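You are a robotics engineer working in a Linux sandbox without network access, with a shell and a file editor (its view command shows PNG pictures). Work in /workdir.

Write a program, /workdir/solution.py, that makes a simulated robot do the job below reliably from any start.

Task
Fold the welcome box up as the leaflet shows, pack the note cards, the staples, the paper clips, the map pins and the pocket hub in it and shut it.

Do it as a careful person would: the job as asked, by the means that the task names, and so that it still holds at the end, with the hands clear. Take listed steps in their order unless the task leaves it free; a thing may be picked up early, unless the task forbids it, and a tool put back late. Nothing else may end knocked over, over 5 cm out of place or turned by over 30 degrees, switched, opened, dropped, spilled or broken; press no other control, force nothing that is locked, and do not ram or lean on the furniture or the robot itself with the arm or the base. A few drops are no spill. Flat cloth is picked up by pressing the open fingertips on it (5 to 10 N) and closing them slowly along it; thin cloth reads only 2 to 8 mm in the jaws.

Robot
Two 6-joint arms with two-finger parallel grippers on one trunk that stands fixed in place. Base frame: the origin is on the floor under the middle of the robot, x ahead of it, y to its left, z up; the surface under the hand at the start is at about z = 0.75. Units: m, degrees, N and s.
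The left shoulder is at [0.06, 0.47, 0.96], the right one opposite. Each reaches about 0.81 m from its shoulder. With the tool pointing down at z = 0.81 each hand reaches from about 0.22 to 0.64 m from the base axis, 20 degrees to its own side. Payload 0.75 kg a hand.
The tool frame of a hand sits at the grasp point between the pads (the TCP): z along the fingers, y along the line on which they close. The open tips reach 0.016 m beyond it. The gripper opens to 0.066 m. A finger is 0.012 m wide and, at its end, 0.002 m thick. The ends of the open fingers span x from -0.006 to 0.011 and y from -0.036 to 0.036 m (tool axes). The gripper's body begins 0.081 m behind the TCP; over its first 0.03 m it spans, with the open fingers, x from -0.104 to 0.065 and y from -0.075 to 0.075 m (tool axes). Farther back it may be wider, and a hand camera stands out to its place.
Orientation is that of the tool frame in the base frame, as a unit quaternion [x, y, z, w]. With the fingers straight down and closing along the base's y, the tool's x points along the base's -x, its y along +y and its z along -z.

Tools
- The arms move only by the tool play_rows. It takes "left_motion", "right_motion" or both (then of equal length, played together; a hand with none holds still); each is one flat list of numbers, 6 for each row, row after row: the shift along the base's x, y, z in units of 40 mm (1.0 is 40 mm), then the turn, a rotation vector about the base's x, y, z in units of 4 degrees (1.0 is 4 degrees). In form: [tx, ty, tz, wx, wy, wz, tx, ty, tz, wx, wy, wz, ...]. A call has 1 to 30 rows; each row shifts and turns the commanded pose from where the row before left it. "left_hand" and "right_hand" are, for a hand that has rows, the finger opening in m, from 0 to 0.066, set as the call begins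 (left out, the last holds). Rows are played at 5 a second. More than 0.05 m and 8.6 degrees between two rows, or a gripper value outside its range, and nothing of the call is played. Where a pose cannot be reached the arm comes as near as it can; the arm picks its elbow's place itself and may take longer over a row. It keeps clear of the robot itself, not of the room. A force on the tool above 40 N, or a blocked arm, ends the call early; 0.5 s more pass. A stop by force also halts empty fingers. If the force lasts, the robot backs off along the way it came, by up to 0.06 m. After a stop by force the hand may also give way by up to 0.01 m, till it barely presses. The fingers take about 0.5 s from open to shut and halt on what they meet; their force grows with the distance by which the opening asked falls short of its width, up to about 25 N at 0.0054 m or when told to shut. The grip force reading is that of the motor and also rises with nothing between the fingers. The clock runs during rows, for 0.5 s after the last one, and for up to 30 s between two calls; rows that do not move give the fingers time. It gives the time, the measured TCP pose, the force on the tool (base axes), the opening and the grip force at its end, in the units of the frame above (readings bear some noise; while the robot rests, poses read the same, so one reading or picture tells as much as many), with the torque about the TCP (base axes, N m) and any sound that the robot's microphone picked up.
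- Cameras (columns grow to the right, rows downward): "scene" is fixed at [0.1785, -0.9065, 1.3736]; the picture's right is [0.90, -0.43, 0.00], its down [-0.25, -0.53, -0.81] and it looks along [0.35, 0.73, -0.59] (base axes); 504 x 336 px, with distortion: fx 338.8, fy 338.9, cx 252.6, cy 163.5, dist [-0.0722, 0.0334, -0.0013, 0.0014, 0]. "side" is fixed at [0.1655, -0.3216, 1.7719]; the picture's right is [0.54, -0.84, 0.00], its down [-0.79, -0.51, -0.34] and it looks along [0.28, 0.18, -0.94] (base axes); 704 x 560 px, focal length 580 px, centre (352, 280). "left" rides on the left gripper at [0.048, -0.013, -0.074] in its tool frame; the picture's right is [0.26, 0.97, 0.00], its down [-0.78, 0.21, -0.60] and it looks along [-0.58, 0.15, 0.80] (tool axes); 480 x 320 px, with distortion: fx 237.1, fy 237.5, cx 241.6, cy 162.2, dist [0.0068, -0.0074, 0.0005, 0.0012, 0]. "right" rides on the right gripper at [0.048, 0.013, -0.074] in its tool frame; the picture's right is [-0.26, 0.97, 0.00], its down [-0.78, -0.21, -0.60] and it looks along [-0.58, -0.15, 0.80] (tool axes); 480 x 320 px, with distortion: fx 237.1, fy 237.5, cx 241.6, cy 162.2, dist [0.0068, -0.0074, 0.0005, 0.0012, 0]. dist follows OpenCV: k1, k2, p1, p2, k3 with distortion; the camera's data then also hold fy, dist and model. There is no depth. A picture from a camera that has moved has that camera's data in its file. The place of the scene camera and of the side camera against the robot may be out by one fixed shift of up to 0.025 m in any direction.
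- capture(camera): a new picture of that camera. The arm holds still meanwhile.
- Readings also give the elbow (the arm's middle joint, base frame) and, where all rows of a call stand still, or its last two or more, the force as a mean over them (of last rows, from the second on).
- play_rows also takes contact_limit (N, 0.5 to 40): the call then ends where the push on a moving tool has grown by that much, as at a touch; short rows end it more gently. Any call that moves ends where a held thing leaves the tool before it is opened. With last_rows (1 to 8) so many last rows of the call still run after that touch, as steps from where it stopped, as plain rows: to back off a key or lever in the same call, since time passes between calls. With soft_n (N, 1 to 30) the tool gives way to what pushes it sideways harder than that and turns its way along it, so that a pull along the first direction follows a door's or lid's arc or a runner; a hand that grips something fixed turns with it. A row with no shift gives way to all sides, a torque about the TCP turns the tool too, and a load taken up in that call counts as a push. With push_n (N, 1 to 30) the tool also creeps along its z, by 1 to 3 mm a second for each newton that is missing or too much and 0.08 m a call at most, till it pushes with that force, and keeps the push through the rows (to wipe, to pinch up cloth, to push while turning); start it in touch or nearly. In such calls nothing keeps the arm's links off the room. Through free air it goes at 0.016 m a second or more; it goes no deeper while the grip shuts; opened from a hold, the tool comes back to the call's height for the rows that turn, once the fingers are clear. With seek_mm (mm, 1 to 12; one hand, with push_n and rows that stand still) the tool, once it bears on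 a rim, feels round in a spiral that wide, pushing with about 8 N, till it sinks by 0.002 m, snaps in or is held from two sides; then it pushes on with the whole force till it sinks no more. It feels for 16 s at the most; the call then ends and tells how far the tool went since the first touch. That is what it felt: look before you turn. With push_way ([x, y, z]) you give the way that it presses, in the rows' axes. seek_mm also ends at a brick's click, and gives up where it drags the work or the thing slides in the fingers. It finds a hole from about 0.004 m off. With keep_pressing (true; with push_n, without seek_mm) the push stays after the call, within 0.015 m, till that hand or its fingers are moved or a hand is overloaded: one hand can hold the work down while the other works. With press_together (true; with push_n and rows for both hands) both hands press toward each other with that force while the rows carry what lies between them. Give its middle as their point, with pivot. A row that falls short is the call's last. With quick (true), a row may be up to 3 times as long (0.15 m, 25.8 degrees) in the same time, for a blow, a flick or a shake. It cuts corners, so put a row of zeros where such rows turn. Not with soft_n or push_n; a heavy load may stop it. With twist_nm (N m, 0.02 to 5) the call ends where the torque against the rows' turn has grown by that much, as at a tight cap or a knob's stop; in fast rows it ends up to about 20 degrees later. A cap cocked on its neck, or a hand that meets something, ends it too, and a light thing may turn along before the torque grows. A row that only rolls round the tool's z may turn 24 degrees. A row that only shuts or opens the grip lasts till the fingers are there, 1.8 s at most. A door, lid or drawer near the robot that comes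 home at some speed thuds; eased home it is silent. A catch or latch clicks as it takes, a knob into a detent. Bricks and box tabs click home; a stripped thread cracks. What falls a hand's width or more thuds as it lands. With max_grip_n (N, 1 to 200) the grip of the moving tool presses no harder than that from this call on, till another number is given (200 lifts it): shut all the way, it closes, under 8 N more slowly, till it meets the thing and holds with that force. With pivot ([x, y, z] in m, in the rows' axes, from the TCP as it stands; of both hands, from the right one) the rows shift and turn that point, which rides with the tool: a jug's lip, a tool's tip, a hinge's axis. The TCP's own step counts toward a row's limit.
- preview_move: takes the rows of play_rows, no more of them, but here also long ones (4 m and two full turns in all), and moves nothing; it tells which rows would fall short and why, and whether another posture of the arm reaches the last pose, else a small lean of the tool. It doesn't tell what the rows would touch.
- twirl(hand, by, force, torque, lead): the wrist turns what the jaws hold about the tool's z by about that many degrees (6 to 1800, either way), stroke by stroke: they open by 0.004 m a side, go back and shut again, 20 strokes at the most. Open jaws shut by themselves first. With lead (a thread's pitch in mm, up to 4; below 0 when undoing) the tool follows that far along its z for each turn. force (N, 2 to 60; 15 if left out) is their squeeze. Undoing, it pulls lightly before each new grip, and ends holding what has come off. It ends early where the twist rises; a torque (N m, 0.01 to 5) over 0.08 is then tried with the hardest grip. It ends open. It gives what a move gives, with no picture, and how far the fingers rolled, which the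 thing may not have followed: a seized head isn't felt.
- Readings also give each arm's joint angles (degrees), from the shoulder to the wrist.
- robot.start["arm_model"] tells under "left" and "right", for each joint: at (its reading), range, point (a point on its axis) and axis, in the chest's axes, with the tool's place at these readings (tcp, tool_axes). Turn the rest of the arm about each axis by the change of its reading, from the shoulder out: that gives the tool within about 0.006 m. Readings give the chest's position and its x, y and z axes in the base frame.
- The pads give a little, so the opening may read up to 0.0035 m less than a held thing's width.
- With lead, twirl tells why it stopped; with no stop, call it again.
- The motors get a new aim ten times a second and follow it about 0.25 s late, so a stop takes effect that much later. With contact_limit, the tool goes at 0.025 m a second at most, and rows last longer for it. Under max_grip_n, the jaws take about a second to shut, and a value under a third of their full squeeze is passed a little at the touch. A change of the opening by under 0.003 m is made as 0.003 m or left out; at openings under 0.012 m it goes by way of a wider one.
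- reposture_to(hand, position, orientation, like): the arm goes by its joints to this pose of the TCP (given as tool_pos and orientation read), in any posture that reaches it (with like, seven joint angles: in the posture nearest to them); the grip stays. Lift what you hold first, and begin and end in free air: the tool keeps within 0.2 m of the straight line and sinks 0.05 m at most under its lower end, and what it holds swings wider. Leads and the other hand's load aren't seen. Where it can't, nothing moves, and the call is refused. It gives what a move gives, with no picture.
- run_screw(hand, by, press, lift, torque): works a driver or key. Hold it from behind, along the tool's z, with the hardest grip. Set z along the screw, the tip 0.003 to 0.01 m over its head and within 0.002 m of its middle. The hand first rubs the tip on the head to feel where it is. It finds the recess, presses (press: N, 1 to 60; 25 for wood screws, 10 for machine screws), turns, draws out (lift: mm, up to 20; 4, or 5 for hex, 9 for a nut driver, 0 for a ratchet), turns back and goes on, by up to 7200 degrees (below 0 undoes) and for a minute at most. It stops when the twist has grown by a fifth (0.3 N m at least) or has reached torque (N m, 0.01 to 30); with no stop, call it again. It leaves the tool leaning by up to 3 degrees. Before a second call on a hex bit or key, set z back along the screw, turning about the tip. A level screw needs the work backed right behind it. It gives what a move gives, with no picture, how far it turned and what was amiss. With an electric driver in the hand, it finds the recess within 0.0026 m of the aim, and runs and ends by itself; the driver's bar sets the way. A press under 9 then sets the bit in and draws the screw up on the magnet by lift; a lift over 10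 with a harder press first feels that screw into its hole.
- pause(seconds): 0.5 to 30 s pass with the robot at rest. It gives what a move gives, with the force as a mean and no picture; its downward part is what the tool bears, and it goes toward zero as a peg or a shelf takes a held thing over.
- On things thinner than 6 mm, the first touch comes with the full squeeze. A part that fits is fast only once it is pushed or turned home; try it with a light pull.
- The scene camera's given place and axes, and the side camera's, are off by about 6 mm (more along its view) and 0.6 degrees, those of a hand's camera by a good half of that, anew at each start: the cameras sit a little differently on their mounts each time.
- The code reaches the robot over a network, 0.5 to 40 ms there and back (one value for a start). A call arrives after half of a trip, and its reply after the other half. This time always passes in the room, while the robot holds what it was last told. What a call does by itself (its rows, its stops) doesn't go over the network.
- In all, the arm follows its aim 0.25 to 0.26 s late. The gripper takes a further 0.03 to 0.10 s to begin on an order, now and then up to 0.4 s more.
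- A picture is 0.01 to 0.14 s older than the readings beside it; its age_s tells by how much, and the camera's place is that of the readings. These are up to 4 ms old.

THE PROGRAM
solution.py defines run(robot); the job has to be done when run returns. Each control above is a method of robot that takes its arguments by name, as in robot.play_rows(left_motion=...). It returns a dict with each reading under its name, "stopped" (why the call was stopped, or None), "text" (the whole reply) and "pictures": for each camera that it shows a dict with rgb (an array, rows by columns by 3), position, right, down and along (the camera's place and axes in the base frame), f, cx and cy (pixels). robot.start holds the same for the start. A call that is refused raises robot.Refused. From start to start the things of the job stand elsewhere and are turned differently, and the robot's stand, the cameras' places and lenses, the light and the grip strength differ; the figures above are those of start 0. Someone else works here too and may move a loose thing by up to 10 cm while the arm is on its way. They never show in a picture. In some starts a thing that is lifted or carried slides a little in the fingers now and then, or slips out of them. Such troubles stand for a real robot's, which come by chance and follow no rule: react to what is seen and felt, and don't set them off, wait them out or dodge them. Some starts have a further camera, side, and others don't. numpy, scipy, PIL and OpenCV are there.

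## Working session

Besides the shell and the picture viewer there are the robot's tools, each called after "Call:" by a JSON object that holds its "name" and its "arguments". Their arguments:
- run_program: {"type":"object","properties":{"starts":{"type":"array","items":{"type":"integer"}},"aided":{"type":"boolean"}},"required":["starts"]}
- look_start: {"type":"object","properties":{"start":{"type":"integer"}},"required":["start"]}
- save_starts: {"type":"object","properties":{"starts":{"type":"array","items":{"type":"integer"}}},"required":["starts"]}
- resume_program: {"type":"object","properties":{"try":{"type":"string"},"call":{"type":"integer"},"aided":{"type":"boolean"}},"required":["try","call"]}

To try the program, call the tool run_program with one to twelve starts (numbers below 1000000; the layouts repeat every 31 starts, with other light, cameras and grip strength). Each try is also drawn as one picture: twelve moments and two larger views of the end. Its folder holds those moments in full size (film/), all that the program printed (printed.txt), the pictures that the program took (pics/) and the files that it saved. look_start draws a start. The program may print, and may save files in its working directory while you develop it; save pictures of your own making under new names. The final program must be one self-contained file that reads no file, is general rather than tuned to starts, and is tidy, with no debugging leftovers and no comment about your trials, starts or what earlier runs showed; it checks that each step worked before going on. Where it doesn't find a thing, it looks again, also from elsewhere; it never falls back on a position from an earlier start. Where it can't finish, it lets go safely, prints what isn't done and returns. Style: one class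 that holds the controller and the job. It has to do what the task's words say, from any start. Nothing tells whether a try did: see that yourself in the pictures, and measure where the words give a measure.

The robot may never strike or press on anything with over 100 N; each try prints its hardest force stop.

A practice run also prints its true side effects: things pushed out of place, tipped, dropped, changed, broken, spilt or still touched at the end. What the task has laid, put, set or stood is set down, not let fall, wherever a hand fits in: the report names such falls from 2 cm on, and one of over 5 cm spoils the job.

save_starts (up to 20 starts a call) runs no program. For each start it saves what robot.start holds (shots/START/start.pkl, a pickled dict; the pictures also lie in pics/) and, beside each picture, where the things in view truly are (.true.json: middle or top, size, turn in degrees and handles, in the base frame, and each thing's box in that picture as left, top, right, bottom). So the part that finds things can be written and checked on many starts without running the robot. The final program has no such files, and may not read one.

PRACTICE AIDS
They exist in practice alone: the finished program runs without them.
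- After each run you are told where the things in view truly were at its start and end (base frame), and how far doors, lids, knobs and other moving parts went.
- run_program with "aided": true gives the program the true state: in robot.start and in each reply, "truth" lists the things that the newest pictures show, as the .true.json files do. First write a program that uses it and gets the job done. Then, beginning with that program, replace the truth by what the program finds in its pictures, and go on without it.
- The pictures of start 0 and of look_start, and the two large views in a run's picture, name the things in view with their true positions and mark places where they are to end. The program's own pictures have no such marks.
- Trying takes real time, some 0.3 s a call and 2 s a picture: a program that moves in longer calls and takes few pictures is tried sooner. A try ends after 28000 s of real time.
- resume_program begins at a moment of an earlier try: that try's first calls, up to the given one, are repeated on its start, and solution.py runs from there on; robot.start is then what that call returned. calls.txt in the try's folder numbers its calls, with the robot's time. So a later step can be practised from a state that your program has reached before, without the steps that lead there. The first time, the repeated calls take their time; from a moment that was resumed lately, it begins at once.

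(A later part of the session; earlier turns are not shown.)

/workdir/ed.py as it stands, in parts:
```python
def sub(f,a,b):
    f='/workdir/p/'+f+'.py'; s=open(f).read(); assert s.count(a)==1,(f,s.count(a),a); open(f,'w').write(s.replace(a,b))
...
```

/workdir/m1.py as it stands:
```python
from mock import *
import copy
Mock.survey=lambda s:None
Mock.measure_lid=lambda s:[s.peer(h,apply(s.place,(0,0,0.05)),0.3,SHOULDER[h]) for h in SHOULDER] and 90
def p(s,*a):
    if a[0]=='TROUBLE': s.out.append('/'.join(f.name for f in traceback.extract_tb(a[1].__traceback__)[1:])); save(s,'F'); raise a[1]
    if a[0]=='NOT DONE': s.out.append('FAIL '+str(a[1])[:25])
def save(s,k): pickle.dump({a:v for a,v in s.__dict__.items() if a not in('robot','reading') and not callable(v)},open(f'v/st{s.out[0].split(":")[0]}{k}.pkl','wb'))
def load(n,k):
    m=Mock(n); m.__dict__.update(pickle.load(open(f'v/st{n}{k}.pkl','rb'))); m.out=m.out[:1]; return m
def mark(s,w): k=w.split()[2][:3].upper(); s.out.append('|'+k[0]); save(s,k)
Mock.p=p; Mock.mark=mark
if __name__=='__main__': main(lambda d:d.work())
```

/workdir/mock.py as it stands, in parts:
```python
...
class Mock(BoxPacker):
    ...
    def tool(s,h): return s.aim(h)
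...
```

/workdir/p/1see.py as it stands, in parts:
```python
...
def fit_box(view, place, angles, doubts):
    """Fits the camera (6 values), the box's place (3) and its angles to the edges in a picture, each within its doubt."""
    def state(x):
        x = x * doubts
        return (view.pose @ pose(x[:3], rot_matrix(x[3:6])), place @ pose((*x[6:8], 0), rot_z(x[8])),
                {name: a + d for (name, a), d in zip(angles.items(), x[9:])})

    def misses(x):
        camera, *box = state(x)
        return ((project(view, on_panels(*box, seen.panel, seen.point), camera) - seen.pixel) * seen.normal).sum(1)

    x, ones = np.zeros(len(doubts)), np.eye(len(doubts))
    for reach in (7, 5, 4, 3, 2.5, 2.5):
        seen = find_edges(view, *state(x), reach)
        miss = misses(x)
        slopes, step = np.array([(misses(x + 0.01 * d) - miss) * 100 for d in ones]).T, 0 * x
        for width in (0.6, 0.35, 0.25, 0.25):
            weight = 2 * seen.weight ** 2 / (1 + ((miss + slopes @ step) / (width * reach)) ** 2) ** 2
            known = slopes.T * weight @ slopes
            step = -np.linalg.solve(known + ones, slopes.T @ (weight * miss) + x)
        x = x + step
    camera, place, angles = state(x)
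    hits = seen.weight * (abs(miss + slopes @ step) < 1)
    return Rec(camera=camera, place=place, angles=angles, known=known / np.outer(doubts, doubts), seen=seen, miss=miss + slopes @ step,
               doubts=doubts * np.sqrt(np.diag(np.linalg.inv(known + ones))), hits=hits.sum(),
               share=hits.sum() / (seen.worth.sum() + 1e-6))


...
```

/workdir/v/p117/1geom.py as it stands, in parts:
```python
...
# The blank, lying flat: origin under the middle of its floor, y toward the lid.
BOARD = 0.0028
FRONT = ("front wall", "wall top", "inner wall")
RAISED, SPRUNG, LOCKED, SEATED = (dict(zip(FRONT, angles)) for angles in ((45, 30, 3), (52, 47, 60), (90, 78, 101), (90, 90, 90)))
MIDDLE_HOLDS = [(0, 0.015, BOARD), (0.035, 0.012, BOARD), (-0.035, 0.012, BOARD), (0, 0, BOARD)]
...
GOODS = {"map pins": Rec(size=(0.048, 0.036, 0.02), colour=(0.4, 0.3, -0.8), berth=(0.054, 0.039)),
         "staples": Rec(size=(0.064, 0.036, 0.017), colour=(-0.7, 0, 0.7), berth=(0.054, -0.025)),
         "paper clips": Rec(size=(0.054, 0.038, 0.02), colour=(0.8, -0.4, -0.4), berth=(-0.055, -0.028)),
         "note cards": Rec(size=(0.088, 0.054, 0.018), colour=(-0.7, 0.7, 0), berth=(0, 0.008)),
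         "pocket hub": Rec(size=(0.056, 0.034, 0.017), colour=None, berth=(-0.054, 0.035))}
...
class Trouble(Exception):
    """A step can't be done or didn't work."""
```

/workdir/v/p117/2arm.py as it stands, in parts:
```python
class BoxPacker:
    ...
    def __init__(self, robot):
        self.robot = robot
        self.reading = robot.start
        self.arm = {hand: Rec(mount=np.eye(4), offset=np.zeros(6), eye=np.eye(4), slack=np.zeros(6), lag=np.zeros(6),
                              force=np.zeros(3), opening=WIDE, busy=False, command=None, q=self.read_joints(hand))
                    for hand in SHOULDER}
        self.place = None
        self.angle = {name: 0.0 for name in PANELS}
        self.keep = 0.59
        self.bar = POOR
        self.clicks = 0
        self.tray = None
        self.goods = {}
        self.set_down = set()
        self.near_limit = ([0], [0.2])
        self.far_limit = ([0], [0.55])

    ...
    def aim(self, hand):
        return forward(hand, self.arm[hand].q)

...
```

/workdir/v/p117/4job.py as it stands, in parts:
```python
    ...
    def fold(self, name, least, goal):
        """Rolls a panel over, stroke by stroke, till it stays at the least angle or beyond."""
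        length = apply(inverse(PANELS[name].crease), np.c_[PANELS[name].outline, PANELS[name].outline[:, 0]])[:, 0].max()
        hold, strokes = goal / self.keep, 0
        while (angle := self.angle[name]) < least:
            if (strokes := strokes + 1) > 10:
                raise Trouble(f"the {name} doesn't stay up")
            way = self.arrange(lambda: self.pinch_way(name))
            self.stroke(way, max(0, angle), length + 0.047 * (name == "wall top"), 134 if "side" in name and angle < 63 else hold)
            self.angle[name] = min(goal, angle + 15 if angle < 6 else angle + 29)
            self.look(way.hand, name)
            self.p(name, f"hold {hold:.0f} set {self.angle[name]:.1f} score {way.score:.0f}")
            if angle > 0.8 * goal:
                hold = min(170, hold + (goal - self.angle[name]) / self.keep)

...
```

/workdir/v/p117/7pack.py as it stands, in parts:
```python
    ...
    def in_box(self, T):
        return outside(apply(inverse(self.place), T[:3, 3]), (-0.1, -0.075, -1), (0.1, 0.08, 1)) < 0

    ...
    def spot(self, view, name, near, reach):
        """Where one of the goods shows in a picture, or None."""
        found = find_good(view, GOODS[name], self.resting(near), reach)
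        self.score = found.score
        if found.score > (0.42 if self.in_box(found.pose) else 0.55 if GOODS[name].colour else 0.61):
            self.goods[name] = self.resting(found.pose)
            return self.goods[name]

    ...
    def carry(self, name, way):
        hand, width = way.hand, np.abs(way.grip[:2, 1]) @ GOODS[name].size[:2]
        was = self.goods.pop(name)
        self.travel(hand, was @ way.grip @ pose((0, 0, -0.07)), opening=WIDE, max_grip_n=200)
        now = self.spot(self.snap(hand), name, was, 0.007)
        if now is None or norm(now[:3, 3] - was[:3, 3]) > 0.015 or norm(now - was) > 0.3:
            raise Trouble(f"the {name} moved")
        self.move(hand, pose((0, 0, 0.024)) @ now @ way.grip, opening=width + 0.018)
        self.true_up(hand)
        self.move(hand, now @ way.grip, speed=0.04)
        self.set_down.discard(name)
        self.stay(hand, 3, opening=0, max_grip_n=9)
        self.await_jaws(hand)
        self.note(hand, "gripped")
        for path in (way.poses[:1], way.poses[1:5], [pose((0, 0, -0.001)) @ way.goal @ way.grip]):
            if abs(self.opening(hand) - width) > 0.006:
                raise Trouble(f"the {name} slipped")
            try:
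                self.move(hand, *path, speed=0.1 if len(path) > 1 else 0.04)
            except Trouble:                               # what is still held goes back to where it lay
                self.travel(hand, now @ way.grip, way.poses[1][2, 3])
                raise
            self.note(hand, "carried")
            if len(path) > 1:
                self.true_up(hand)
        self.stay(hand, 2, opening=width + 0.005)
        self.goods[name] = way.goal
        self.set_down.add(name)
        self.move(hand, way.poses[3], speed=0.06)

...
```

```bash
cd /workdir && python3 - <<'E'
from ed import *
sub('7pack','(0.42 if self.in_box(found.pose) else 0.55 if GOODS[name].colour else 0.61)','(0.42 if reach < 0.01 or self.in_box(found.pose) else 0.53 if GOODS[name].colour else 0.61)')
sub('7pack','''        self.set_down.discard(name)
''','''        if self.tool(hand)[2, 3] > self.aim(hand)[2, 3] + 0.008:
            raise Trouble(f"a finger came down on the {name}")
        self.set_down.discard(name)
''')
sub('1see',''', seen=seen, miss=miss + slopes @ step,''',''',''')
sub('2arm','''        self.keep = 0.59
''','')
t=open('p/4job.py').read().replace('self.keep','KEEP'); open('p/4job.py','w').write(t)
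sub('1geom','''BOARD = 0.0028
''','''BOARD = 0.0028
KEEP = 0.59                                               # the share of a bend that a crease keeps
''')
E
grep -n "keep" p/*.py mock.py m1.py | grep -v '"""' | head; ./mk
```

```text
p/1geom.py:38:KEEP = 0.59                                               # the share of a bend that a crease keeps
p/1see.py:195:    hue = cv2.blur(np.nan_to_num(logs - logs.mean(2, keepdims=True)), (3, 3))
```

Call:
{"name": "run_program", "arguments": {"starts": [125,127,128,129,131,132,133,134,135,136,137,138], "aided": true}}

```text
start 125: the program ran to its end; ended at 2016 s after 1011 calls; force stops 0; side effects: none; picture: runs/119_start125/film.png
truly, at the start (base frame, m): welcome box middle [0.381, -0.199, 0.751], turned 158.0 degrees; note cards middle [0.443, 0.074, 0.763], turned 122.0 degrees; welcome box inside top [0.38, -0.201, 0.753], turned 158.0 degrees; staples middle [0.532, 0.092, 0.762], turned -153.0 degrees; paper clips middle [0.498, 0.148, 0.764], turned -148.0 degrees; map pins middle [0.618, 0.136, 0.764], turned -155.0 degrees; pocket hub middle [0.583, 0.194, 0.762], turned -149.0 degrees; welcome box right side middle [0.265, -0.152, 0.751], turned to 0.0 degrees (shut 90.0, open 0.0); welcome box right front ear middle [0.305, -0.052, 0.751], turned to -0.0 degrees (shut 90.0, open 0.0); welcome box front wall middle [0.421, -0.101, 0.751], turned to -0.0 degrees (shut 90.0, open 0.0); welcome box wall top middle [0.431, -0.075, 0.751], turned to -0.0 degrees (shut 90.0, open 0.0); welcome box inner wall middle [0.441, -0.05, 0.751], turned to -0.0 degrees (shut 90.0, open 0.0); welcome box right back ear middle [0.225, -0.25, 0.751], turned to 0.0 degrees (shut 90.0, open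 0.0); welcome box back wall middle [0.342, -0.297, 0.751], turned to -0.0 degrees (shut 90.0, open 0.0); welcome box left side middle [0.498, -0.246, 0.751], turned to 0.0 degrees (shut 90.0, open 0.0); welcome box left front ear middle [0.538, -0.146, 0.751], turned to -0.0 degrees (shut 90.0, open 0.0)
truly, at the end (base frame, m): welcome box middle [0.306, -0.062, 0.751], turned -178.0 degrees; note cards middle [0.306, -0.074, 0.762], turned 92.0 degrees; welcome box inside top [0.306, -0.064, 0.753], turned -178.0 degrees; staples middle [0.248, -0.042, 0.761], turned 92.0 degrees; paper clips middle [0.358, -0.031, 0.763], turned 92.0 degrees; map pins middle [0.252, -0.11, 0.763], turned 92.0 degrees; pocket hub middle [0.361, -0.099, 0.761], turned 90.0 degrees; welcome box back wall middle [0.308, -0.145, 0.776], turned to 87.5 degrees (shut 90.0, open 0.0); welcome box left back ear middle [0.382, -0.138, 0.775], turned to 90.6 degrees (shut 90.0, open 0.0); welcome box right back ear middle [0.234, -0.143, 0.775], turned to 90.2 degrees (shut 90.0, open 0.0); welcome box lid middle [0.306, -0.07, 0.799], turned to 92.7 degrees (shut 90.0, open 0.0); welcome box left lid wing middle [0.401, -0.063, 0.781], turned to 93.9 degrees (shut 90.0, open 0.0); welcome box right lid wing middle [0.21, -0.07, 0.781], turned to 94.1 degrees (shut 90.0, open 0.0); welcome box left side middle [0.407, -0.059, 0.776], turned to 91.0 degrees (shut 90.0, open 0.0); box leaflet middle [0.733, -0.388, 0.883], turned -95.0 degrees; welcome box right side middle [0.205, -0.066, 0.776], turned to 91.6 degrees (shut 90.0, open 0.0)
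truly, parts that move: welcome box right side turns from 90 (shut) to 0 (open) degrees: 0 at the start, 0 to 149.7 on the way, 91.6 at the end; welcome box right front ear turns from 90 (shut) to 0 (open) degrees: -0 at the start, -41.4 to 147.9 on the way, 89.6 at the end; welcome box front wall turns from 90 (shut) to 0 (open) degrees: -0 at the start, -2.4 to 90.8 on the way, 89.4 at the end; welcome box wall top turns from 90 (shut) to 0 (open) degrees: -0 at the start, -0.1 to 98.9 on the way, 93.5 at the end; welcome box inner wall turns from 90 (shut) to 0 (open) degrees: -0 at the start, -1.1 to 110.7 on the way, 85.7 at the end; welcome box right back ear turns from 90 (shut) to 0 (open) degrees: 0 at the start, -41.5 to 152 on the way, 90.2 at the end; welcome box back wall turns from 90 (shut) to 0 (open) degrees: -0 at the start, -1.1 to 90.6 on the way, 87.5 at the end; welcome box left side turns from 90 (shut) to 0 (open) degrees: 0 at the start, 0 to 156.1 on the way, 91 at the end

start 127: the program ran to its end; ended at 1993 s after 990 calls; force stops 0; side effects: none; picture: runs/119_start127/film.png
truly, at the start (base frame, m): welcome box middle [0.397, -0.19, 0.751], turned 154.0 degrees; note cards middle [0.479, 0.195, 0.763], turned 59.0 degrees; welcome box inside top [0.396, -0.191, 0.753], turned 154.0 degrees; staples middle [0.534, 0.124, 0.762], turned 144.0 degrees; paper clips middle [0.57, 0.18, 0.764], turned 149.0 degrees; map pins middle [0.613, 0.067, 0.764], turned 142.0 degrees; pocket hub middle [0.649, 0.125, 0.762], turned 148.0 degrees; welcome box back wall middle [0.35, -0.285, 0.751], turned to -0.0 degrees (shut 90.0, open 0.0); welcome box left side middle [0.509, -0.245, 0.751], turned to 0.0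 degrees (shut 90.0, open 0.0); welcome box front wall middle [0.443, -0.095, 0.751], turned to -0.0 degrees (shut 90.0, open 0.0); welcome box left back ear middle [0.463, -0.339, 0.751], turned to 0.0 degrees (shut 90.0, open 0.0); welcome box wall top middle [0.455, -0.07, 0.751], turned to -0.0 degrees (shut 90.0, open 0.0); welcome box right side middle [0.284, -0.135, 0.751], turned to 0.0 degrees (shut 90.0, open 0.0); welcome box left front ear middle [0.556, -0.148, 0.751], turned to -0.0 degrees (shut 90.0, open 0.0); welcome box right back ear middle [0.238, -0.229, 0.751], turned to 0.0 degrees (shut 90.0, open 0.0); welcome box inner wall middle [0.467, -0.046, 0.751], turned to 0.0 degrees (shut 90.0, open 0.0)
truly, at the end (base frame, m): welcome box middle [0.396, -0.023, 0.751], turned -172.0 degrees; note cards middle [0.394, -0.036, 0.762], turned 97.0 degrees; welcome box inside top [0.396, -0.025, 0.753], turned -172.0 degrees; staples middle [0.337, -0.01, 0.761], turned 99.0 degrees; paper clips middle [0.443, 0.009, 0.763], turned 98.0 degrees; map pins middle [0.351, -0.073, 0.763], turned 99.0 degrees; pocket hub middle [0.455, -0.051, 0.761], turned 99.0 degrees; welcome box right back ear middle [0.334, -0.111, 0.775], turned to 90.6 degrees (shut 90.0, open 0.0); welcome box back wall middle [0.408, -0.105, 0.776], turned to 87.3 degrees (shut 90.0, open 0.0); box leaflet middle [0.696, -0.335, 0.883], turned -107.0 degrees; welcome box wall top middle [0.385, 0.054, 0.8], turned to 89.8 degrees (shut 90.0, open 0.0); welcome box left back ear middle [0.481, -0.09, 0.776], turned to 89.7 degrees (shut 90.0, open 0.0); welcome box front wall middle [0.384, 0.058, 0.776], turned to 89.4 degrees (shut 90.0, open 0.0); welcome box inner wall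 middle [0.385, 0.051, 0.776], turned to 89.3 degrees (shut 90.0, open 0.0); welcome box lid flap middle [0.386, 0.046, 0.783], turned to 87.9 degrees (shut 90.0, open 0.0); welcome box right lid wing middle [0.302, -0.041, 0.783], turned to 93.8 degrees (shut 90.0, open 0.0)
truly, parts that move: welcome box back wall turns from 90 (shut) to 0 (open) degrees: -0 at the start, -0.4 to 90.6 on the way, 87.3 at the end; welcome box left side turns from 90 (shut) to 0 (open) degrees: 0 at the start, -0.1 to 157.3 on the way, 89.2 at the end; welcome box front wall turns from 90 (shut) to 0 (open) degrees: -0 at the start, -2.5 to 90.8 on the way, 89.4 at the end; welcome box left back ear turns from 90 (shut) to 0 (open) degrees: 0 at the start, -68.5 to 154.2 on the way, 89.7 at the end; welcome box wall top turns from 90 (shut) to 0 (open) degrees: -0 at the start, -0.2 to 98.5 on the way, 89.8 at the end; welcome box right side turns from 90 (shut) to 0 (open) degrees: 0 at the start, 0 to 149.3 on the way, 91.6 at the end; welcome box left front ear turns from 90 (shut) to 0 (open) degrees: -0 at the start, -68.6 to 147.7 on the way, 89.6 at the end; welcome box right back ear turns from 90 (shut) to 0 (open) degrees: 0 at the start, -39.6 to 154.7 on the way, 90.6 at the end

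start 128: the program ran to its end; ended at 1400 s after 707 calls; force stops 0; side effects: none; picture: runs/119_start128/film.png
truly, at the start (base frame, m): welcome box middle [0.356, -0.099, 0.751], turned 137.0 degrees; note cards middle [0.5, 0.336, 0.763], turned 58.0 degrees; welcome box inside top [0.355, -0.1, 0.753], turned 137.0 degrees; staples middle [0.554, 0.264, 0.762], turned 143.0 degrees; paper clips middle [0.59, 0.32, 0.764], turned 148.0 degrees; map pins middle [0.632, 0.206, 0.764], turned 141.0 degrees; pocket hub middle [0.669, 0.263, 0.762], turned 147.0 degrees; welcome box right side middle [0.265, -0.012, 0.751], turned to 0.0 degrees (shut 90.0, open 0.0); welcome box right back ear middle [0.193, -0.089, 0.751], turned to 0.0 degrees (shut 90.0, open 0.0); welcome box right front ear middle [0.339, 0.066, 0.751], turned to -0.0 degrees (shut 90.0, open 0.0); welcome box back wall middle [0.284, -0.176, 0.751], turned to -0.0 degrees (shut 90.0, open 0.0); welcome box front wall middle [0.429, -0.022, 0.751], turned to -0.0 degrees (shut 90.0, open 0.0); welcome box wall top middle [0.448, -0.002, 0.751], turned to -0.0 degrees (shut 90.0, open 0.0); welcome box inner wall middle [0.466, 0.018, 0.751], turned to -0.0 degrees (shut 90.0, open 0.0); welcome box right lid wing middle [0.129, -0.172, 0.751], turned to 0.0 degrees (shut 90.0, open 0.0); goods tray middle [0.58, 0.28, 0.754], turned 55.0 degrees
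truly, at the end (base frame, m): welcome box middle [0.353, 0.069, 0.752], turned 157.0 degrees; note cards middle [0.5, 0.336, 0.763], turned 58.0 degrees; welcome box inside top [0.353, 0.067, 0.753], turned 157.0 degrees; staples middle [0.554, 0.264, 0.762], turned 143.0 degrees; paper clips middle [0.59, 0.32, 0.764], turned 148.0 degrees; map pins middle [0.632, 0.206, 0.764], turned 141.0 degrees; pocket hub middle [0.669, 0.263, 0.762], turned 147.0 degrees; welcome box lid flap middle [0.237, -0.21, 0.752], turned to 0.0 degrees (shut 90.0, open 0.0); welcome box right front ear middle [0.316, 0.169, 0.776], turned to 89.6 degrees (shut 90.0, open 0.0); welcome box left lid wing middle [0.38, -0.169, 0.752], turned to 0.1 degrees (shut 90.0, open 0.0); welcome box wall top middle [0.383, 0.142, 0.8], turned to 89.8 degrees (shut 90.0, open 0.0); welcome box front wall middle [0.385, 0.145, 0.776], turned to 89.4 degrees (shut 90.0, open 0.0); welcome box inner wall middle [0.382, 0.138, 0.776], turned to 89.3 degrees (shut 90.0, open 0.0); goods tray middle [0.58, 0.28, 0.754], turned 55.0 degrees; welcome box lid middle [0.274, -0.122, 0.751], turned to 0.1 degrees (shut 90.0, open 0.0); welcome box right side middle [0.259, 0.108, 0.776], turned to 90.0 degrees (shut 90.0, open 0.0)
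truly, parts that move: welcome box right side turns from 90 (shut) to 0 (open) degrees: 0 at the start, -0.1 to 155.4 on the way, 90 at the end; welcome box right back ear turns from 90 (shut) to 0 (open) degrees: 0 at the start, -62.2 to 152.2 on the way, 89.9 at the end; welcome box right front ear turns from 90 (shut) to 0 (open) degrees: -0 at the start, -62.2 to 147.2 on the way, 89.6 at the end; welcome box back wall turns from 90 (shut) to 0 (open) degrees: -0 at the start, -1.9 to 2.2 on the way, 0 at the end; welcome box front wall turns from 90 (shut) to 0 (open) degrees: -0 at the start, -3.8 to 90.9 on the way, 89.4 at the end; welcome box wall top turns from 90 (shut) to 0 (open) degrees: -0 at the start, -0 to 98 on the way, 89.8 at the end; welcome box inner wall turns from 90 (shut) to 0 (open) degrees: -0 at the start, -0 to 110.7 on the way, 89.3 at the end; welcome box right lid wing turns from 90 (shut) to 0 (open) degrees: 0 at the start, 0 to 0.3 on the way, 0.3 at the end
Not done: locking the front wall, raising the back wall, packing the map pins, packing the staples, packing the paper clips, packing the note cards, packing the pocket hub, shutting the lid; the tabs don't go into their slots.

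start 129: the program ran to its end; ended at 1869 s after 908 calls; force stops 0; side effects: none; picture: runs/119_start129/film.png
truly, at the start (base frame, m): welcome box middle [0.359, -0.212, 0.751], turned 160.0 degrees; note cards middle [0.52, 0.068, 0.763], turned -124.0 degrees; welcome box inside top [0.359, -0.213, 0.753], turned 160.0 degrees; staples middle [0.468, 0.143, 0.762], turned -39.0 degrees; paper clips middle [0.43, 0.089, 0.764], turned -34.0 degrees; map pins middle [0.394, 0.205, 0.764], turned -41.0 degrees; pocket hub middle [0.354, 0.15, 0.762], turned -35.0 degrees; goods tray middle [0.442, 0.128, 0.754], turned -127.0 degrees; welcome box front wall middle [0.396, -0.112, 0.751], turned to -0.0 degrees (shut 90.0, open 0.0); welcome box right front ear middle [0.278, -0.068, 0.751], turned to -0.0 degrees (shut 90.0, open 0.0); welcome box inner wall middle [0.414, -0.061, 0.751], turned to -0.0 degrees (shut 90.0, open 0.0); welcome box wall top middle [0.405, -0.087, 0.751], turned to -0.0 degrees (shut 90.0, open 0.0); welcome box right side middle [0.241, -0.168, 0.751], turned to 0.0 degrees (shut 90.0, open 0.0); welcome box back wall middle [0.323, -0.311, 0.751], turned to -0.0 degrees (shut 90.0, open 0.0); welcome box right back ear middle [0.205, -0.267, 0.751], turned to 0.0 degrees (shut 90.0, open 0.0); welcome box left front ear middle [0.514, -0.154, 0.751], turned to -0.0 degrees (shut 90.0, open 0.0)
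truly, at the end (base frame, m): welcome box middle [0.323, -0.052, 0.751], turned 178.0 degrees; note cards middle [0.324, -0.06, 0.762], turned -92.0 degrees; welcome box inside top [0.323, -0.053, 0.753], turned 178.0 degrees; staples middle [0.267, -0.028, 0.761], turned -93.0 degrees; paper clips middle [0.379, -0.026, 0.763], turned -91.0 degrees; map pins middle [0.267, -0.091, 0.763], turned 84.0 degrees; pocket hub middle [0.379, -0.092, 0.761], turned 87.0 degrees; welcome box back wall middle [0.32, -0.134, 0.776], turned to 87.5 degrees (shut 90.0, open 0.0); welcome box left back ear middle [0.394, -0.132, 0.775], turned to 90.6 degrees (shut 90.0, open 0.0); welcome box right back ear middle [0.247, -0.126, 0.775], turned to 90.8 degrees (shut 90.0, open 0.0); goods tray middle [0.444, 0.125, 0.754], turned -127.0 degrees; box leaflet middle [0.692, -0.293, 0.883], turned -87.0 degrees; welcome box lid middle [0.323, -0.059, 0.799], turned to 92.8 degrees (shut 90.0, open 0.0); welcome box left lid wing middle [0.419, -0.059, 0.781], turned to 94.9 degrees (shut 90.0, open 0.0); welcome box left side middle [0.424, -0.056, 0.776], turned to 91.6 degrees (shut 90.0, open 0.0); welcome box wall top middle [0.327, 0.027, 0.799], turned to 91.7 degrees (shut 90.0, open 0.0)
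truly, parts that move: welcome box front wall turns from 90 (shut) to 0 (open) degrees: -0 at the start, -4.9 to 91 on the way, 89.4 at the end; welcome box right front ear turns from 90 (shut) to 0 (open) degrees: -0 at the start, -53.3 to 147.1 on the way, 89.6 at the end; welcome box inner wall turns from 90 (shut) to 0 (open) degrees: -0 at the start, -0.9 to 110.4 on the way, 87.4 at the end; welcome box wall top turns from 90 (shut) to 0 (open) degrees: -0 at the start, -0.1 to 98.4 on the way, 91.7 at the end; welcome box right side turns from 90 (shut) to 0 (open) degrees: 0 at the start, 0 to 152.5 on the way, 91.5 at the end; welcome box back wall turns from 90 (shut) to 0 (open) degrees: -0 at the start, -1.3 to 90.6 on the way, 87.5 at the end; welcome box right back ear turns from 90 (shut) to 0 (open) degrees: 0 at the start, -53.2 to 154.7 on the way, 90.8 at the end; welcome box left front ear turns from 90 (shut) to 0 (open) degrees: -0 at the start, -43.2 to 147.1 on the way, 89.6 at the end

start 131: the program ran to its end; ended at 1930 s after 930 calls; force stops 0; side effects: none; picture: runs/119_start131/film.png
truly, at the start (base frame, m): welcome box middle [0.452, -0.203, 0.751], turned 160.0 degrees; note cards middle [0.547, 0.265, 0.763], turned -26.0 degrees; welcome box inside top [0.452, -0.205, 0.753], turned 160.0 degrees; staples middle [0.481, 0.203, 0.762], turned 59.0 degrees; paper clips middle [0.539, 0.173, 0.764], turned 64.0 degrees; map pins middle [0.43, 0.121, 0.764], turned 57.0 degrees; pocket hub middle [0.49, 0.089, 0.762], turned 63.0 degrees; goods tray middle [0.499, 0.179, 0.754], turned -29.0 degrees; welcome box right side middle [0.334, -0.16, 0.751], turned to 0.0 degrees (shut 90.0, open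 0.0); welcome box right front ear middle [0.372, -0.059, 0.751], turned to -0.0 degrees (shut 90.0, open 0.0); welcome box right back ear middle [0.298, -0.259, 0.751], turned to 0.0 degrees (shut 90.0, open 0.0); welcome box front wall middle [0.489, -0.104, 0.751], turned to -0.0 degrees (shut 90.0, open 0.0); welcome box wall top middle [0.498, -0.078, 0.751], turned to -0.0 degrees (shut 90.0, open 0.0); welcome box inner wall middle [0.508, -0.053, 0.751], turned to -0.0 degrees (shut 90.0, open 0.0); welcome box back wall middle [0.416, -0.303, 0.751], turned to -0.0 degrees (shut 90.0, open 0.0); welcome box right lid wing middle [0.271, -0.36, 0.751], turned to 0.0 degrees (shut 90.0, open 0.0)
truly, at the end (base frame, m): welcome box middle [0.343, -0.06, 0.751], turned 174.0 degrees; note cards middle [0.336, -0.07, 0.762], turned -97.0 degrees; welcome box inside top [0.343, -0.062, 0.753], turned 174.0 degrees; staples middle [0.288, -0.029, 0.761], turned 84.0 degrees; paper clips middle [0.399, -0.036, 0.763], turned 85.0 degrees; map pins middle [0.284, -0.097, 0.763], turned 83.0 degrees; pocket hub middle [0.393, -0.105, 0.761], turned 84.0 degrees; welcome box back wall middle [0.335, -0.142, 0.776], turned to 87.4 degrees (shut 90.0, open 0.0); welcome box left back ear middle [0.409, -0.145, 0.775], turned to 90.6 degrees (shut 90.0, open 0.0); welcome box right back ear middle [0.262, -0.13, 0.775], turned to 90.6 degrees (shut 90.0, open 0.0); goods tray middle [0.499, 0.179, 0.754], turned -29.0 degrees; welcome box lid middle [0.342, -0.067, 0.8], turned to 92.0 degrees (shut 90.0, open 0.0); box leaflet middle [0.708, -0.349, 0.883], turned -106.0 degrees; welcome box left lid wing middle [0.437, -0.074, 0.782], turned to 95.9 degrees (shut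 90.0, open 0.0); welcome box left side middle [0.443, -0.07, 0.776], turned to 91.6 degrees (shut 90.0, open 0.0); welcome box right lid wing middle [0.247, -0.054, 0.782], turned to 91.5 degrees (shut 90.0, open 0.0)
truly, parts that move: welcome box right side turns from 90 (shut) to 0 (open) degrees: 0 at the start, 0 to 152.1 on the way, 91.2 at the end; welcome box right front ear turns from 90 (shut) to 0 (open) degrees: -0 at the start, -51.6 to 148.1 on the way, 89.6 at the end; welcome box right back ear turns from 90 (shut) to 0 (open) degrees: 0 at the start, -51.5 to 153.3 on the way, 90.6 at the end; welcome box front wall turns from 90 (shut) to 0 (open) degrees: -0 at the start, -4.5 to 90.8 on the way, 89.4 at the end; welcome box wall top turns from 90 (shut) to 0 (open) degrees: -0 at the start, -0.1 to 98.7 on the way, 94 at the end; welcome box inner wall turns from 90 (shut) to 0 (open) degrees: -0 at the start, -1.1 to 108.9 on the way, 85.2 at the end; welcome box back wall turns from 90 (shut) to 0 (open) degrees: -0 at the start, -1 to 90.6 on the way, 87.4 at the end; welcome box right lid wing turns from 90 (shut) to 0 (open) degrees: 0 at the start, 0 to 157.3 on the way, 91.5 at the end

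start 132: the program ran to its end; ended at 2590 s after 1216 calls; force stops 1, the hardest at 41 N; side effects: kit tray was pushed out of place; picture: runs/119_start132/film.png
truly, at the start (base frame, m): welcome box middle [0.523, -0.32, 0.751], turned 163.0 degrees; note cards middle [0.388, 0.188, 0.763], turned -4.0 degrees; welcome box inside top [0.522, -0.321, 0.753], turned 163.0 degrees; staples middle [0.35, 0.106, 0.762], turned 81.0 degrees; paper clips middle [0.416, 0.1, 0.764], turned 86.0 degrees; map pins middle [0.334, 0.01, 0.764], turned 79.0 degrees; pocket hub middle [0.402, 0.004, 0.762], turned 85.0 degrees; welcome box right front ear middle [0.435, -0.18, 0.751], turned to -0.0 degrees (shut 90.0, open 0.0); welcome box right side middle [0.403, -0.282, 0.751], turned to 0.0 degrees (shut 90.0, open 0.0); goods tray middle [0.376, 0.091, 0.754], turned -7.0 degrees; welcome box right back ear middle [0.371, -0.383, 0.751], turned to 0.0 degrees (shut 90.0, open 0.0); welcome box front wall middle [0.554, -0.219, 0.751], turned to -0.0 degrees (shut 90.0, open 0.0); welcome box wall top middle [0.562, -0.193, 0.751], turned to -0.0 degrees (shut 90.0, open 0.0); welcome box inner wall middle [0.57, -0.167, 0.751], turned to -0.0 degrees (shut 90.0, open 0.0); welcome box back wall middle [0.491, -0.421, 0.751], turned to -0.0 degrees (shut 90.0, open 0.0); welcome box right lid wing middle [0.35, -0.485, 0.751], turned to 0.0 degrees (shut 90.0, open 0.0)
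truly, at the end (base frame, m): welcome box middle [0.309, -0.009, 0.752], turned -3.0 degrees; note cards middle [0.315, 0.01, 0.762], turned -97.0 degrees; welcome box inside top [0.309, -0.007, 0.753], turned -3.0 degrees; staples middle [0.366, -0.052, 0.762], turned 87.0 degrees; paper clips middle [0.251, -0.052, 0.763], turned -93.0 degrees; map pins middle [0.375, 0.004, 0.763], turned -93.0 degrees; pocket hub middle [0.253, 0.003, 0.761], turned -93.0 degrees; goods tray middle [0.336, 0.234, 0.754], turned -3.0 degrees; welcome box lid middle [0.313, 0.087, 0.85], turned to 77.0 degrees (shut 90.0, open 0.0); welcome box wall top middle [0.305, -0.087, 0.8], turned to 89.0 degrees (shut 90.0, open 0.0); welcome box lid flap middle [0.31, 0.043, 0.926], turned to 58.3 degrees (shut 90.0, open 0.0); welcome box right lid wing middle [0.407, 0.065, 0.847], turned to 96.2 degrees (shut 90.0, open 0.0); welcome box left lid wing middle [0.216, 0.073, 0.846], turned to 94.6 degrees (shut 90.0, open 0.0); welcome box front wall middle [0.305, -0.091, 0.776], turned to 89.4 degrees (shut 90.0, open 0.0); welcome box back wall middle [0.313, 0.093, 0.765], turned to 32.6 degrees (shut 90.0, open 0.0); welcome box right front ear middle [0.378, -0.091, 0.776], turned to 89.6 degrees (shut 90.0, open 0.0)
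truly, parts that move: welcome box right front ear turns from 90 (shut) to 0 (open) degrees: -0 at the start, -62.4 to 147.1 on the way, 89.6 at the end; welcome box right side turns from 90 (shut) to 0 (open) degrees: 0 at the start, 0 to 154.6 on the way, 89.2 at the end; welcome box right back ear turns from 90 (shut) to 0 (open) degrees: 0 at the start, -62.4 to 152.2 on the way, 90.4 at the end; welcome box front wall turns from 90 (shut) to 0 (open) degrees: -0 at the start, -2.3 to 90.6 on the way, 89.4 at the end; welcome box wall top turns from 90 (shut) to 0 (open) degrees: -0 at the start, -0.1 to 97.9 on the way, 89 at the end; welcome box inner wall turns from 90 (shut) to 0 (open) degrees: -0 at the start, -1.1 to 109.8 on the way, 90.2 at the end; welcome box back wall turns from 90 (shut) to 0 (open) degrees: -0 at the start, -1.4 to 90.6 on the way, 32.6 at the end; welcome box right lid wing turns from 90 (shut) to 0 (open) degrees: 0 at the start, 0 to 162.1 on the way, 96.2 at the end
Not done: shutting the lid; the box can't be made out.

start 133: the program ran to its end; ended at 2097 s after 1004 calls; force stops 0; side effects: none; picture: runs/119_start133/film.png
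truly, at the start (base frame, m): welcome box middle [0.336, -0.223, 0.751], turned -166.0 degrees; note cards middle [0.459, 0.167, 0.763], turned 36.0 degrees; welcome box inside top [0.336, -0.225, 0.753], turned -166.0 degrees; staples middle [0.483, 0.079, 0.762], turned 121.0 degrees; paper clips middle [0.537, 0.117, 0.764], turned 126.0 degrees; map pins middle [0.532, -0.004, 0.764], turned 119.0 degrees; pocket hub middle [0.588, 0.035, 0.762], turned 125.0 degrees; welcome box front wall middle [0.311, -0.12, 0.751], turned to -0.0 degrees (shut 90.0, open 0.0); welcome box wall top middle [0.305, -0.093, 0.751], turned to -0.0 degrees (shut 90.0, open 0.0); welcome box inner wall middle [0.298, -0.067, 0.751], turned to 0.0 degrees (shut 90.0, open 0.0); welcome box right front ear middle [0.189, -0.148, 0.751], turned to -0.0 degrees (shut 90.0, open 0.0); welcome box right side middle [0.214, -0.252, 0.751], turned to 0.0 degrees (shut 90.0, open 0.0); welcome box left front ear middle [0.433, -0.089, 0.751], turned to -0.0 degrees (shut 90.0, open 0.0); welcome box left side middle [0.458, -0.193, 0.751], turned to 0.0 degrees (shut 90.0, open 0.0); goods tray middle [0.513, 0.085, 0.754], turned 33.0 degrees; welcome box back wall middle [0.361, -0.326, 0.751], turned to -0.0 degrees (shut 90.0, open 0.0)
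truly, at the end (base frame, m): welcome box middle [0.322, -0.07, 0.751], turned -176.0 degrees; note cards middle [0.319, -0.078, 0.762], turned 94.0 degrees; welcome box inside top [0.322, -0.072, 0.753], turned -176.0 degrees; staples middle [0.263, -0.049, 0.761], turned 94.0 degrees; paper clips middle [0.377, -0.041, 0.763], turned 97.0 degrees; map pins middle [0.27, -0.114, 0.763], turned 95.0 degrees; pocket hub middle [0.38, -0.102, 0.761], turned 95.0 degrees; welcome box back wall middle [0.328, -0.153, 0.776], turned to 87.4 degrees (shut 90.0, open 0.0); welcome box right back ear middle [0.254, -0.154, 0.775], turned to 89.5 degrees (shut 90.0, open 0.0); welcome box left back ear middle [0.402, -0.143, 0.775], turned to 89.4 degrees (shut 90.0, open 0.0); box leaflet middle [0.679, -0.382, 0.883], turned -102.0 degrees; welcome box lid middle [0.323, -0.077, 0.8], turned to 92.4 degrees (shut 90.0, open 0.0); welcome box right lid wing middle [0.227, -0.081, 0.781], turned to 93.2 degrees (shut 90.0, open 0.0); welcome box right side middle [0.222, -0.078, 0.776], turned to 91.6 degrees (shut 90.0, open 0.0); welcome box left lid wing middle [0.418, -0.067, 0.781], turned to 94.6 degrees (shut 90.0, open 0.0); welcome box left side middle [0.424, -0.063, 0.776], turned to 90.1 degrees (shut 90.0, open 0.0)
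truly, parts that move: welcome box front wall turns from 90 (shut) to 0 (open) degrees: -0 at the start, -3.5 to 91.4 on the way, 89.4 at the end; welcome box wall top turns from 90 (shut) to 0 (open) degrees: -0 at the start, -0.1 to 96.8 on the way, 90.5 at the end; welcome box inner wall turns from 90 (shut) to 0 (open) degrees: 0 at the start, -0.9 to 110.5 on the way, 88.7 at the end; welcome box right front ear turns from 90 (shut) to 0 (open) degrees: -0 at the start, -68.6 to 146 on the way, 89.6 at the end; welcome box right side turns from 90 (shut) to 0 (open) degrees: 0 at the start, 0 to 157.6 on the way, 91.6 at the end; welcome box left front ear turns from 90 (shut) to 0 (open) degrees: -0 at the start, -10.5 to 147.5 on the way, 89.6 at the end; welcome box left side turns from 90 (shut) to 0 (open) degrees: 0 at the start, 0 to 138.8 on the way, 90.1 at the end; welcome box back wall turns from 90 (shut) to 0 (open) degrees: -0 at the start, -1.1 to 90.6 on the way, 87.4 at the end

start 134: the program ran to its end; ended at 2008 s after 989 calls; force stops 0; side effects: none; picture: runs/119_start134/film.png
truly, at the start (base frame, m): welcome box middle [0.379, -0.212, 0.751], turned 179.0 degrees; note cards middle [0.508, 0.102, 0.763], turned 173.0 degrees; welcome box inside top [0.379, -0.214, 0.753], turned 179.0 degrees; staples middle [0.55, 0.182, 0.762], turned -102.0 degrees; paper clips middle [0.484, 0.191, 0.764], turned -97.0 degrees; map pins middle [0.57, 0.277, 0.764], turned -104.0 degrees; pocket hub middle [0.503, 0.286, 0.762], turned -98.0 degrees; welcome box wall top middle [0.38, -0.079, 0.751], turned to -0.0 degrees (shut 90.0, open 0.0); welcome box inner wall middle [0.381, -0.052, 0.751], turned to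 -0.0 degrees (shut 90.0, open 0.0); welcome box front wall middle [0.38, -0.106, 0.751], turned to -0.0 degrees (shut 90.0, open 0.0); welcome box right front ear middle [0.255, -0.103, 0.751], turned to -0.0 degrees (shut 90.0, open 0.0); goods tray middle [0.524, 0.198, 0.754], turned 170.0 degrees; welcome box left front ear middle [0.506, -0.106, 0.751], turned to -0.0 degrees (shut 90.0, open 0.0); welcome box right side middle [0.253, -0.211, 0.751], turned to 0.0 degrees (shut 90.0, open 0.0); welcome box left side middle [0.505, -0.213, 0.751], turned to 0.0 degrees (shut 90.0, open 0.0); welcome box back wall middle [0.378, -0.318, 0.751], turned to -0.0 degrees (shut 90.0, open 0.0)
truly, at the end (base frame, m): welcome box middle [0.329, -0.032, 0.751], turned 180.0 degrees; note cards middle [0.326, -0.042, 0.762], turned 88.0 degrees; welcome box inside top [0.329, -0.034, 0.753], turned 180.0 degrees; staples middle [0.273, -0.009, 0.761], turned -92.0 degrees; paper clips middle [0.384, -0.007, 0.763], turned -86.0 degrees; map pins middle [0.273, -0.073, 0.763], turned -89.0 degrees; pocket hub middle [0.384, -0.075, 0.761], turned -91.0 degrees; welcome box back wall middle [0.329, -0.115, 0.776], turned to 87.5 degrees (shut 90.0, open 0.0); goods tray middle [0.525, 0.203, 0.754], turned 171.0 degrees; welcome box left back ear middle [0.404, -0.11, 0.775], turned to 90.5 degrees (shut 90.0, open 0.0); welcome box right back ear middle [0.255, -0.11, 0.775], turned to 90.7 degrees (shut 90.0, open 0.0); welcome box wall top middle [0.329, 0.046, 0.799], turned to 94.7 degrees (shut 90.0, open 0.0); welcome box lid middle [0.329, -0.039, 0.799], turned to 93.0 degrees (shut 90.0, open 0.0); box leaflet middle [0.725, -0.325, 0.883], turned -88.0 degrees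; welcome box front wall middle [0.329, 0.05, 0.776], turned to 89.4 degrees (shut 90.0, open 0.0); welcome box inner wall middle [0.329, 0.042, 0.775], turned to 84.5 degrees (shut 90.0, open 0.0)
truly, parts that move: welcome box wall top turns from 90 (shut) to 0 (open) degrees: -0 at the start, -0.1 to 98 on the way, 94.7 at the end; welcome box inner wall turns from 90 (shut) to 0 (open) degrees: -0 at the start, -0.8 to 109.1 on the way, 84.5 at the end; welcome box front wall turns from 90 (shut) to 0 (open) degrees: -0 at the start, -2.6 to 90.6 on the way, 89.4 at the end; welcome box right front ear turns from 90 (shut) to 0 (open) degrees: -0 at the start, -65.9 to 147.7 on the way, 89.6 at the end; welcome box left front ear turns from 90 (shut) to 0 (open) degrees: -0 at the start, -68.1 to 147.6 on the way, 89.6 at the end; welcome box right side turns from 90 (shut) to 0 (open) degrees: 0 at the start, 0 to 156.7 on the way, 91.5 at the end; welcome box left side turns from 90 (shut) to 0 (open) degrees: 0 at the start, -0.1 to 157 on the way, 90.7 at the end; welcome box back wall turns from 90 (shut) to 0 (open) degrees: -0 at the start, -1 to 90.6 on the way, 87.5 at the end

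start 135: the program ran to its end; ended at 2118 s after 1036 calls; force stops 0; side effects: none; picture: runs/119_start135/film.png
truly, at the start (base frame, m): welcome box middle [0.484, -0.318, 0.751], turned 31.0 degrees; note cards middle [0.48, 0.163, 0.763], turned 78.0 degrees; welcome box inside top [0.483, -0.317, 0.753], turned 31.0 degrees; staples middle [0.556, 0.113, 0.762], turned 163.0 degrees; paper clips middle [0.571, 0.178, 0.764], turned 168.0 degrees; map pins middle [0.648, 0.084, 0.764], turned 161.0 degrees; pocket hub middle [0.664, 0.15, 0.762], turned 167.0 degrees; welcome box lid middle [0.379, -0.14, 0.751], turned to -0.0 degrees (shut 90.0, open 0.0); welcome box left lid wing middle [0.278, -0.196, 0.751], turned to 0.0 degrees (shut 90.0, open 0.0); welcome box lid flap middle [0.331, -0.058, 0.751], turned to 0.0 degrees (shut 90.0, open 0.0); welcome box back wall middle [0.43, -0.227, 0.751], turned to -0.0 degrees (shut 90.0, open 0.0); welcome box left back ear middle [0.323, -0.291, 0.751], turned to 0.0 degrees (shut 90.0, open 0.0); welcome box right lid wing middle [0.477, -0.079, 0.751], turned to 0.0 degrees (shut 90.0, open 0.0); welcome box right back ear middle [0.539, -0.164, 0.751], turned to 0.0 degrees (shut 90.0, open 0.0); welcome box left side middle [0.376, -0.382, 0.751], turned to 0.0 degrees (shut 90.0, open 0.0); welcome box right side middle [0.592, -0.254, 0.751], turned to 0.0 degrees (shut 90.0, open 0.0)
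truly, at the end (base frame, m): welcome box middle [0.365, -0.008, 0.751], turned 174.0 degrees; note cards middle [0.36, -0.018, 0.762], turned 84.0 degrees; welcome box inside top [0.365, -0.01, 0.753], turned 174.0 degrees; staples middle [0.309, 0.02, 0.761], turned 82.0 degrees; paper clips middle [0.422, 0.012, 0.763], turned 88.0 degrees; map pins middle [0.307, -0.046, 0.763], turned 84.0 degrees; pocket hub middle [0.416, -0.051, 0.761], turned 84.0 degrees; welcome box back wall middle [0.356, -0.091, 0.776], turned to 87.5 degrees (shut 90.0, open 0.0); welcome box left back ear middle [0.431, -0.094, 0.775], turned to 90.4 degrees (shut 90.0, open 0.0); welcome box wall top middle [0.373, 0.07, 0.8], turned to 90.5 degrees (shut 90.0, open 0.0); welcome box right back ear middle [0.283, -0.078, 0.775], turned to 90.8 degrees (shut 90.0, open 0.0); welcome box right front ear middle [0.302, 0.077, 0.775], turned to 89.6 degrees (shut 90.0, open 0.0); welcome box front wall middle [0.373, 0.073, 0.776], turned to 89.4 degrees (shut 90.0, open 0.0); welcome box inner wall middle [0.372, 0.066, 0.776], turned to 88.6 degrees (shut 90.0, open 0.0); welcome box lid flap middle [0.372, 0.061, 0.779], turned to 86.7 degrees (shut 90.0, open 0.0); welcome box left front ear middle [0.444, 0.062, 0.775], turned to 89.6 degrees (shut 90.0, open 0.0)
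truly, parts that move: welcome box lid turns from 90 (shut) to 0 (open) degrees: -0 at the start, -1.6 to 92.9 on the way, 92.9 at the end; welcome box left lid wing turns from 90 (shut) to 0 (open) degrees: 0 at the start, 0 to 155.6 on the way, 90.5 at the end; welcome box lid flap turns from 90 (shut) to 0 (open) degrees: 0 at the start, 0 to 119.4 on the way, 86.7 at the end; welcome box back wall turns from 90 (shut) to 0 (open) degrees: -0 at the start, -1.7 to 90.6 on the way, 87.5 at the end; welcome box left back ear turns from 90 (shut) to 0 (open) degrees: 0 at the start, -44.2 to 153.5 on the way, 90.4 at the end; welcome box right lid wing turns from 90 (shut) to 0 (open) degrees: 0 at the start, 0 to 157.2 on the way, 93.5 at the end; welcome box right back ear turns from 90 (shut) to 0 (open) degrees: 0 at the start, -69 to 154.4 on the way, 90.8 at the end; welcome box left side turns from 90 (shut) to 0 (open) degrees: 0 at the start, 0 to 150.6 on the way, 90.6 at the end

start 136: the program ran to its end; ended at 2024 s after 995 calls; force stops 0; side effects: none; picture: runs/119_start136/film.png
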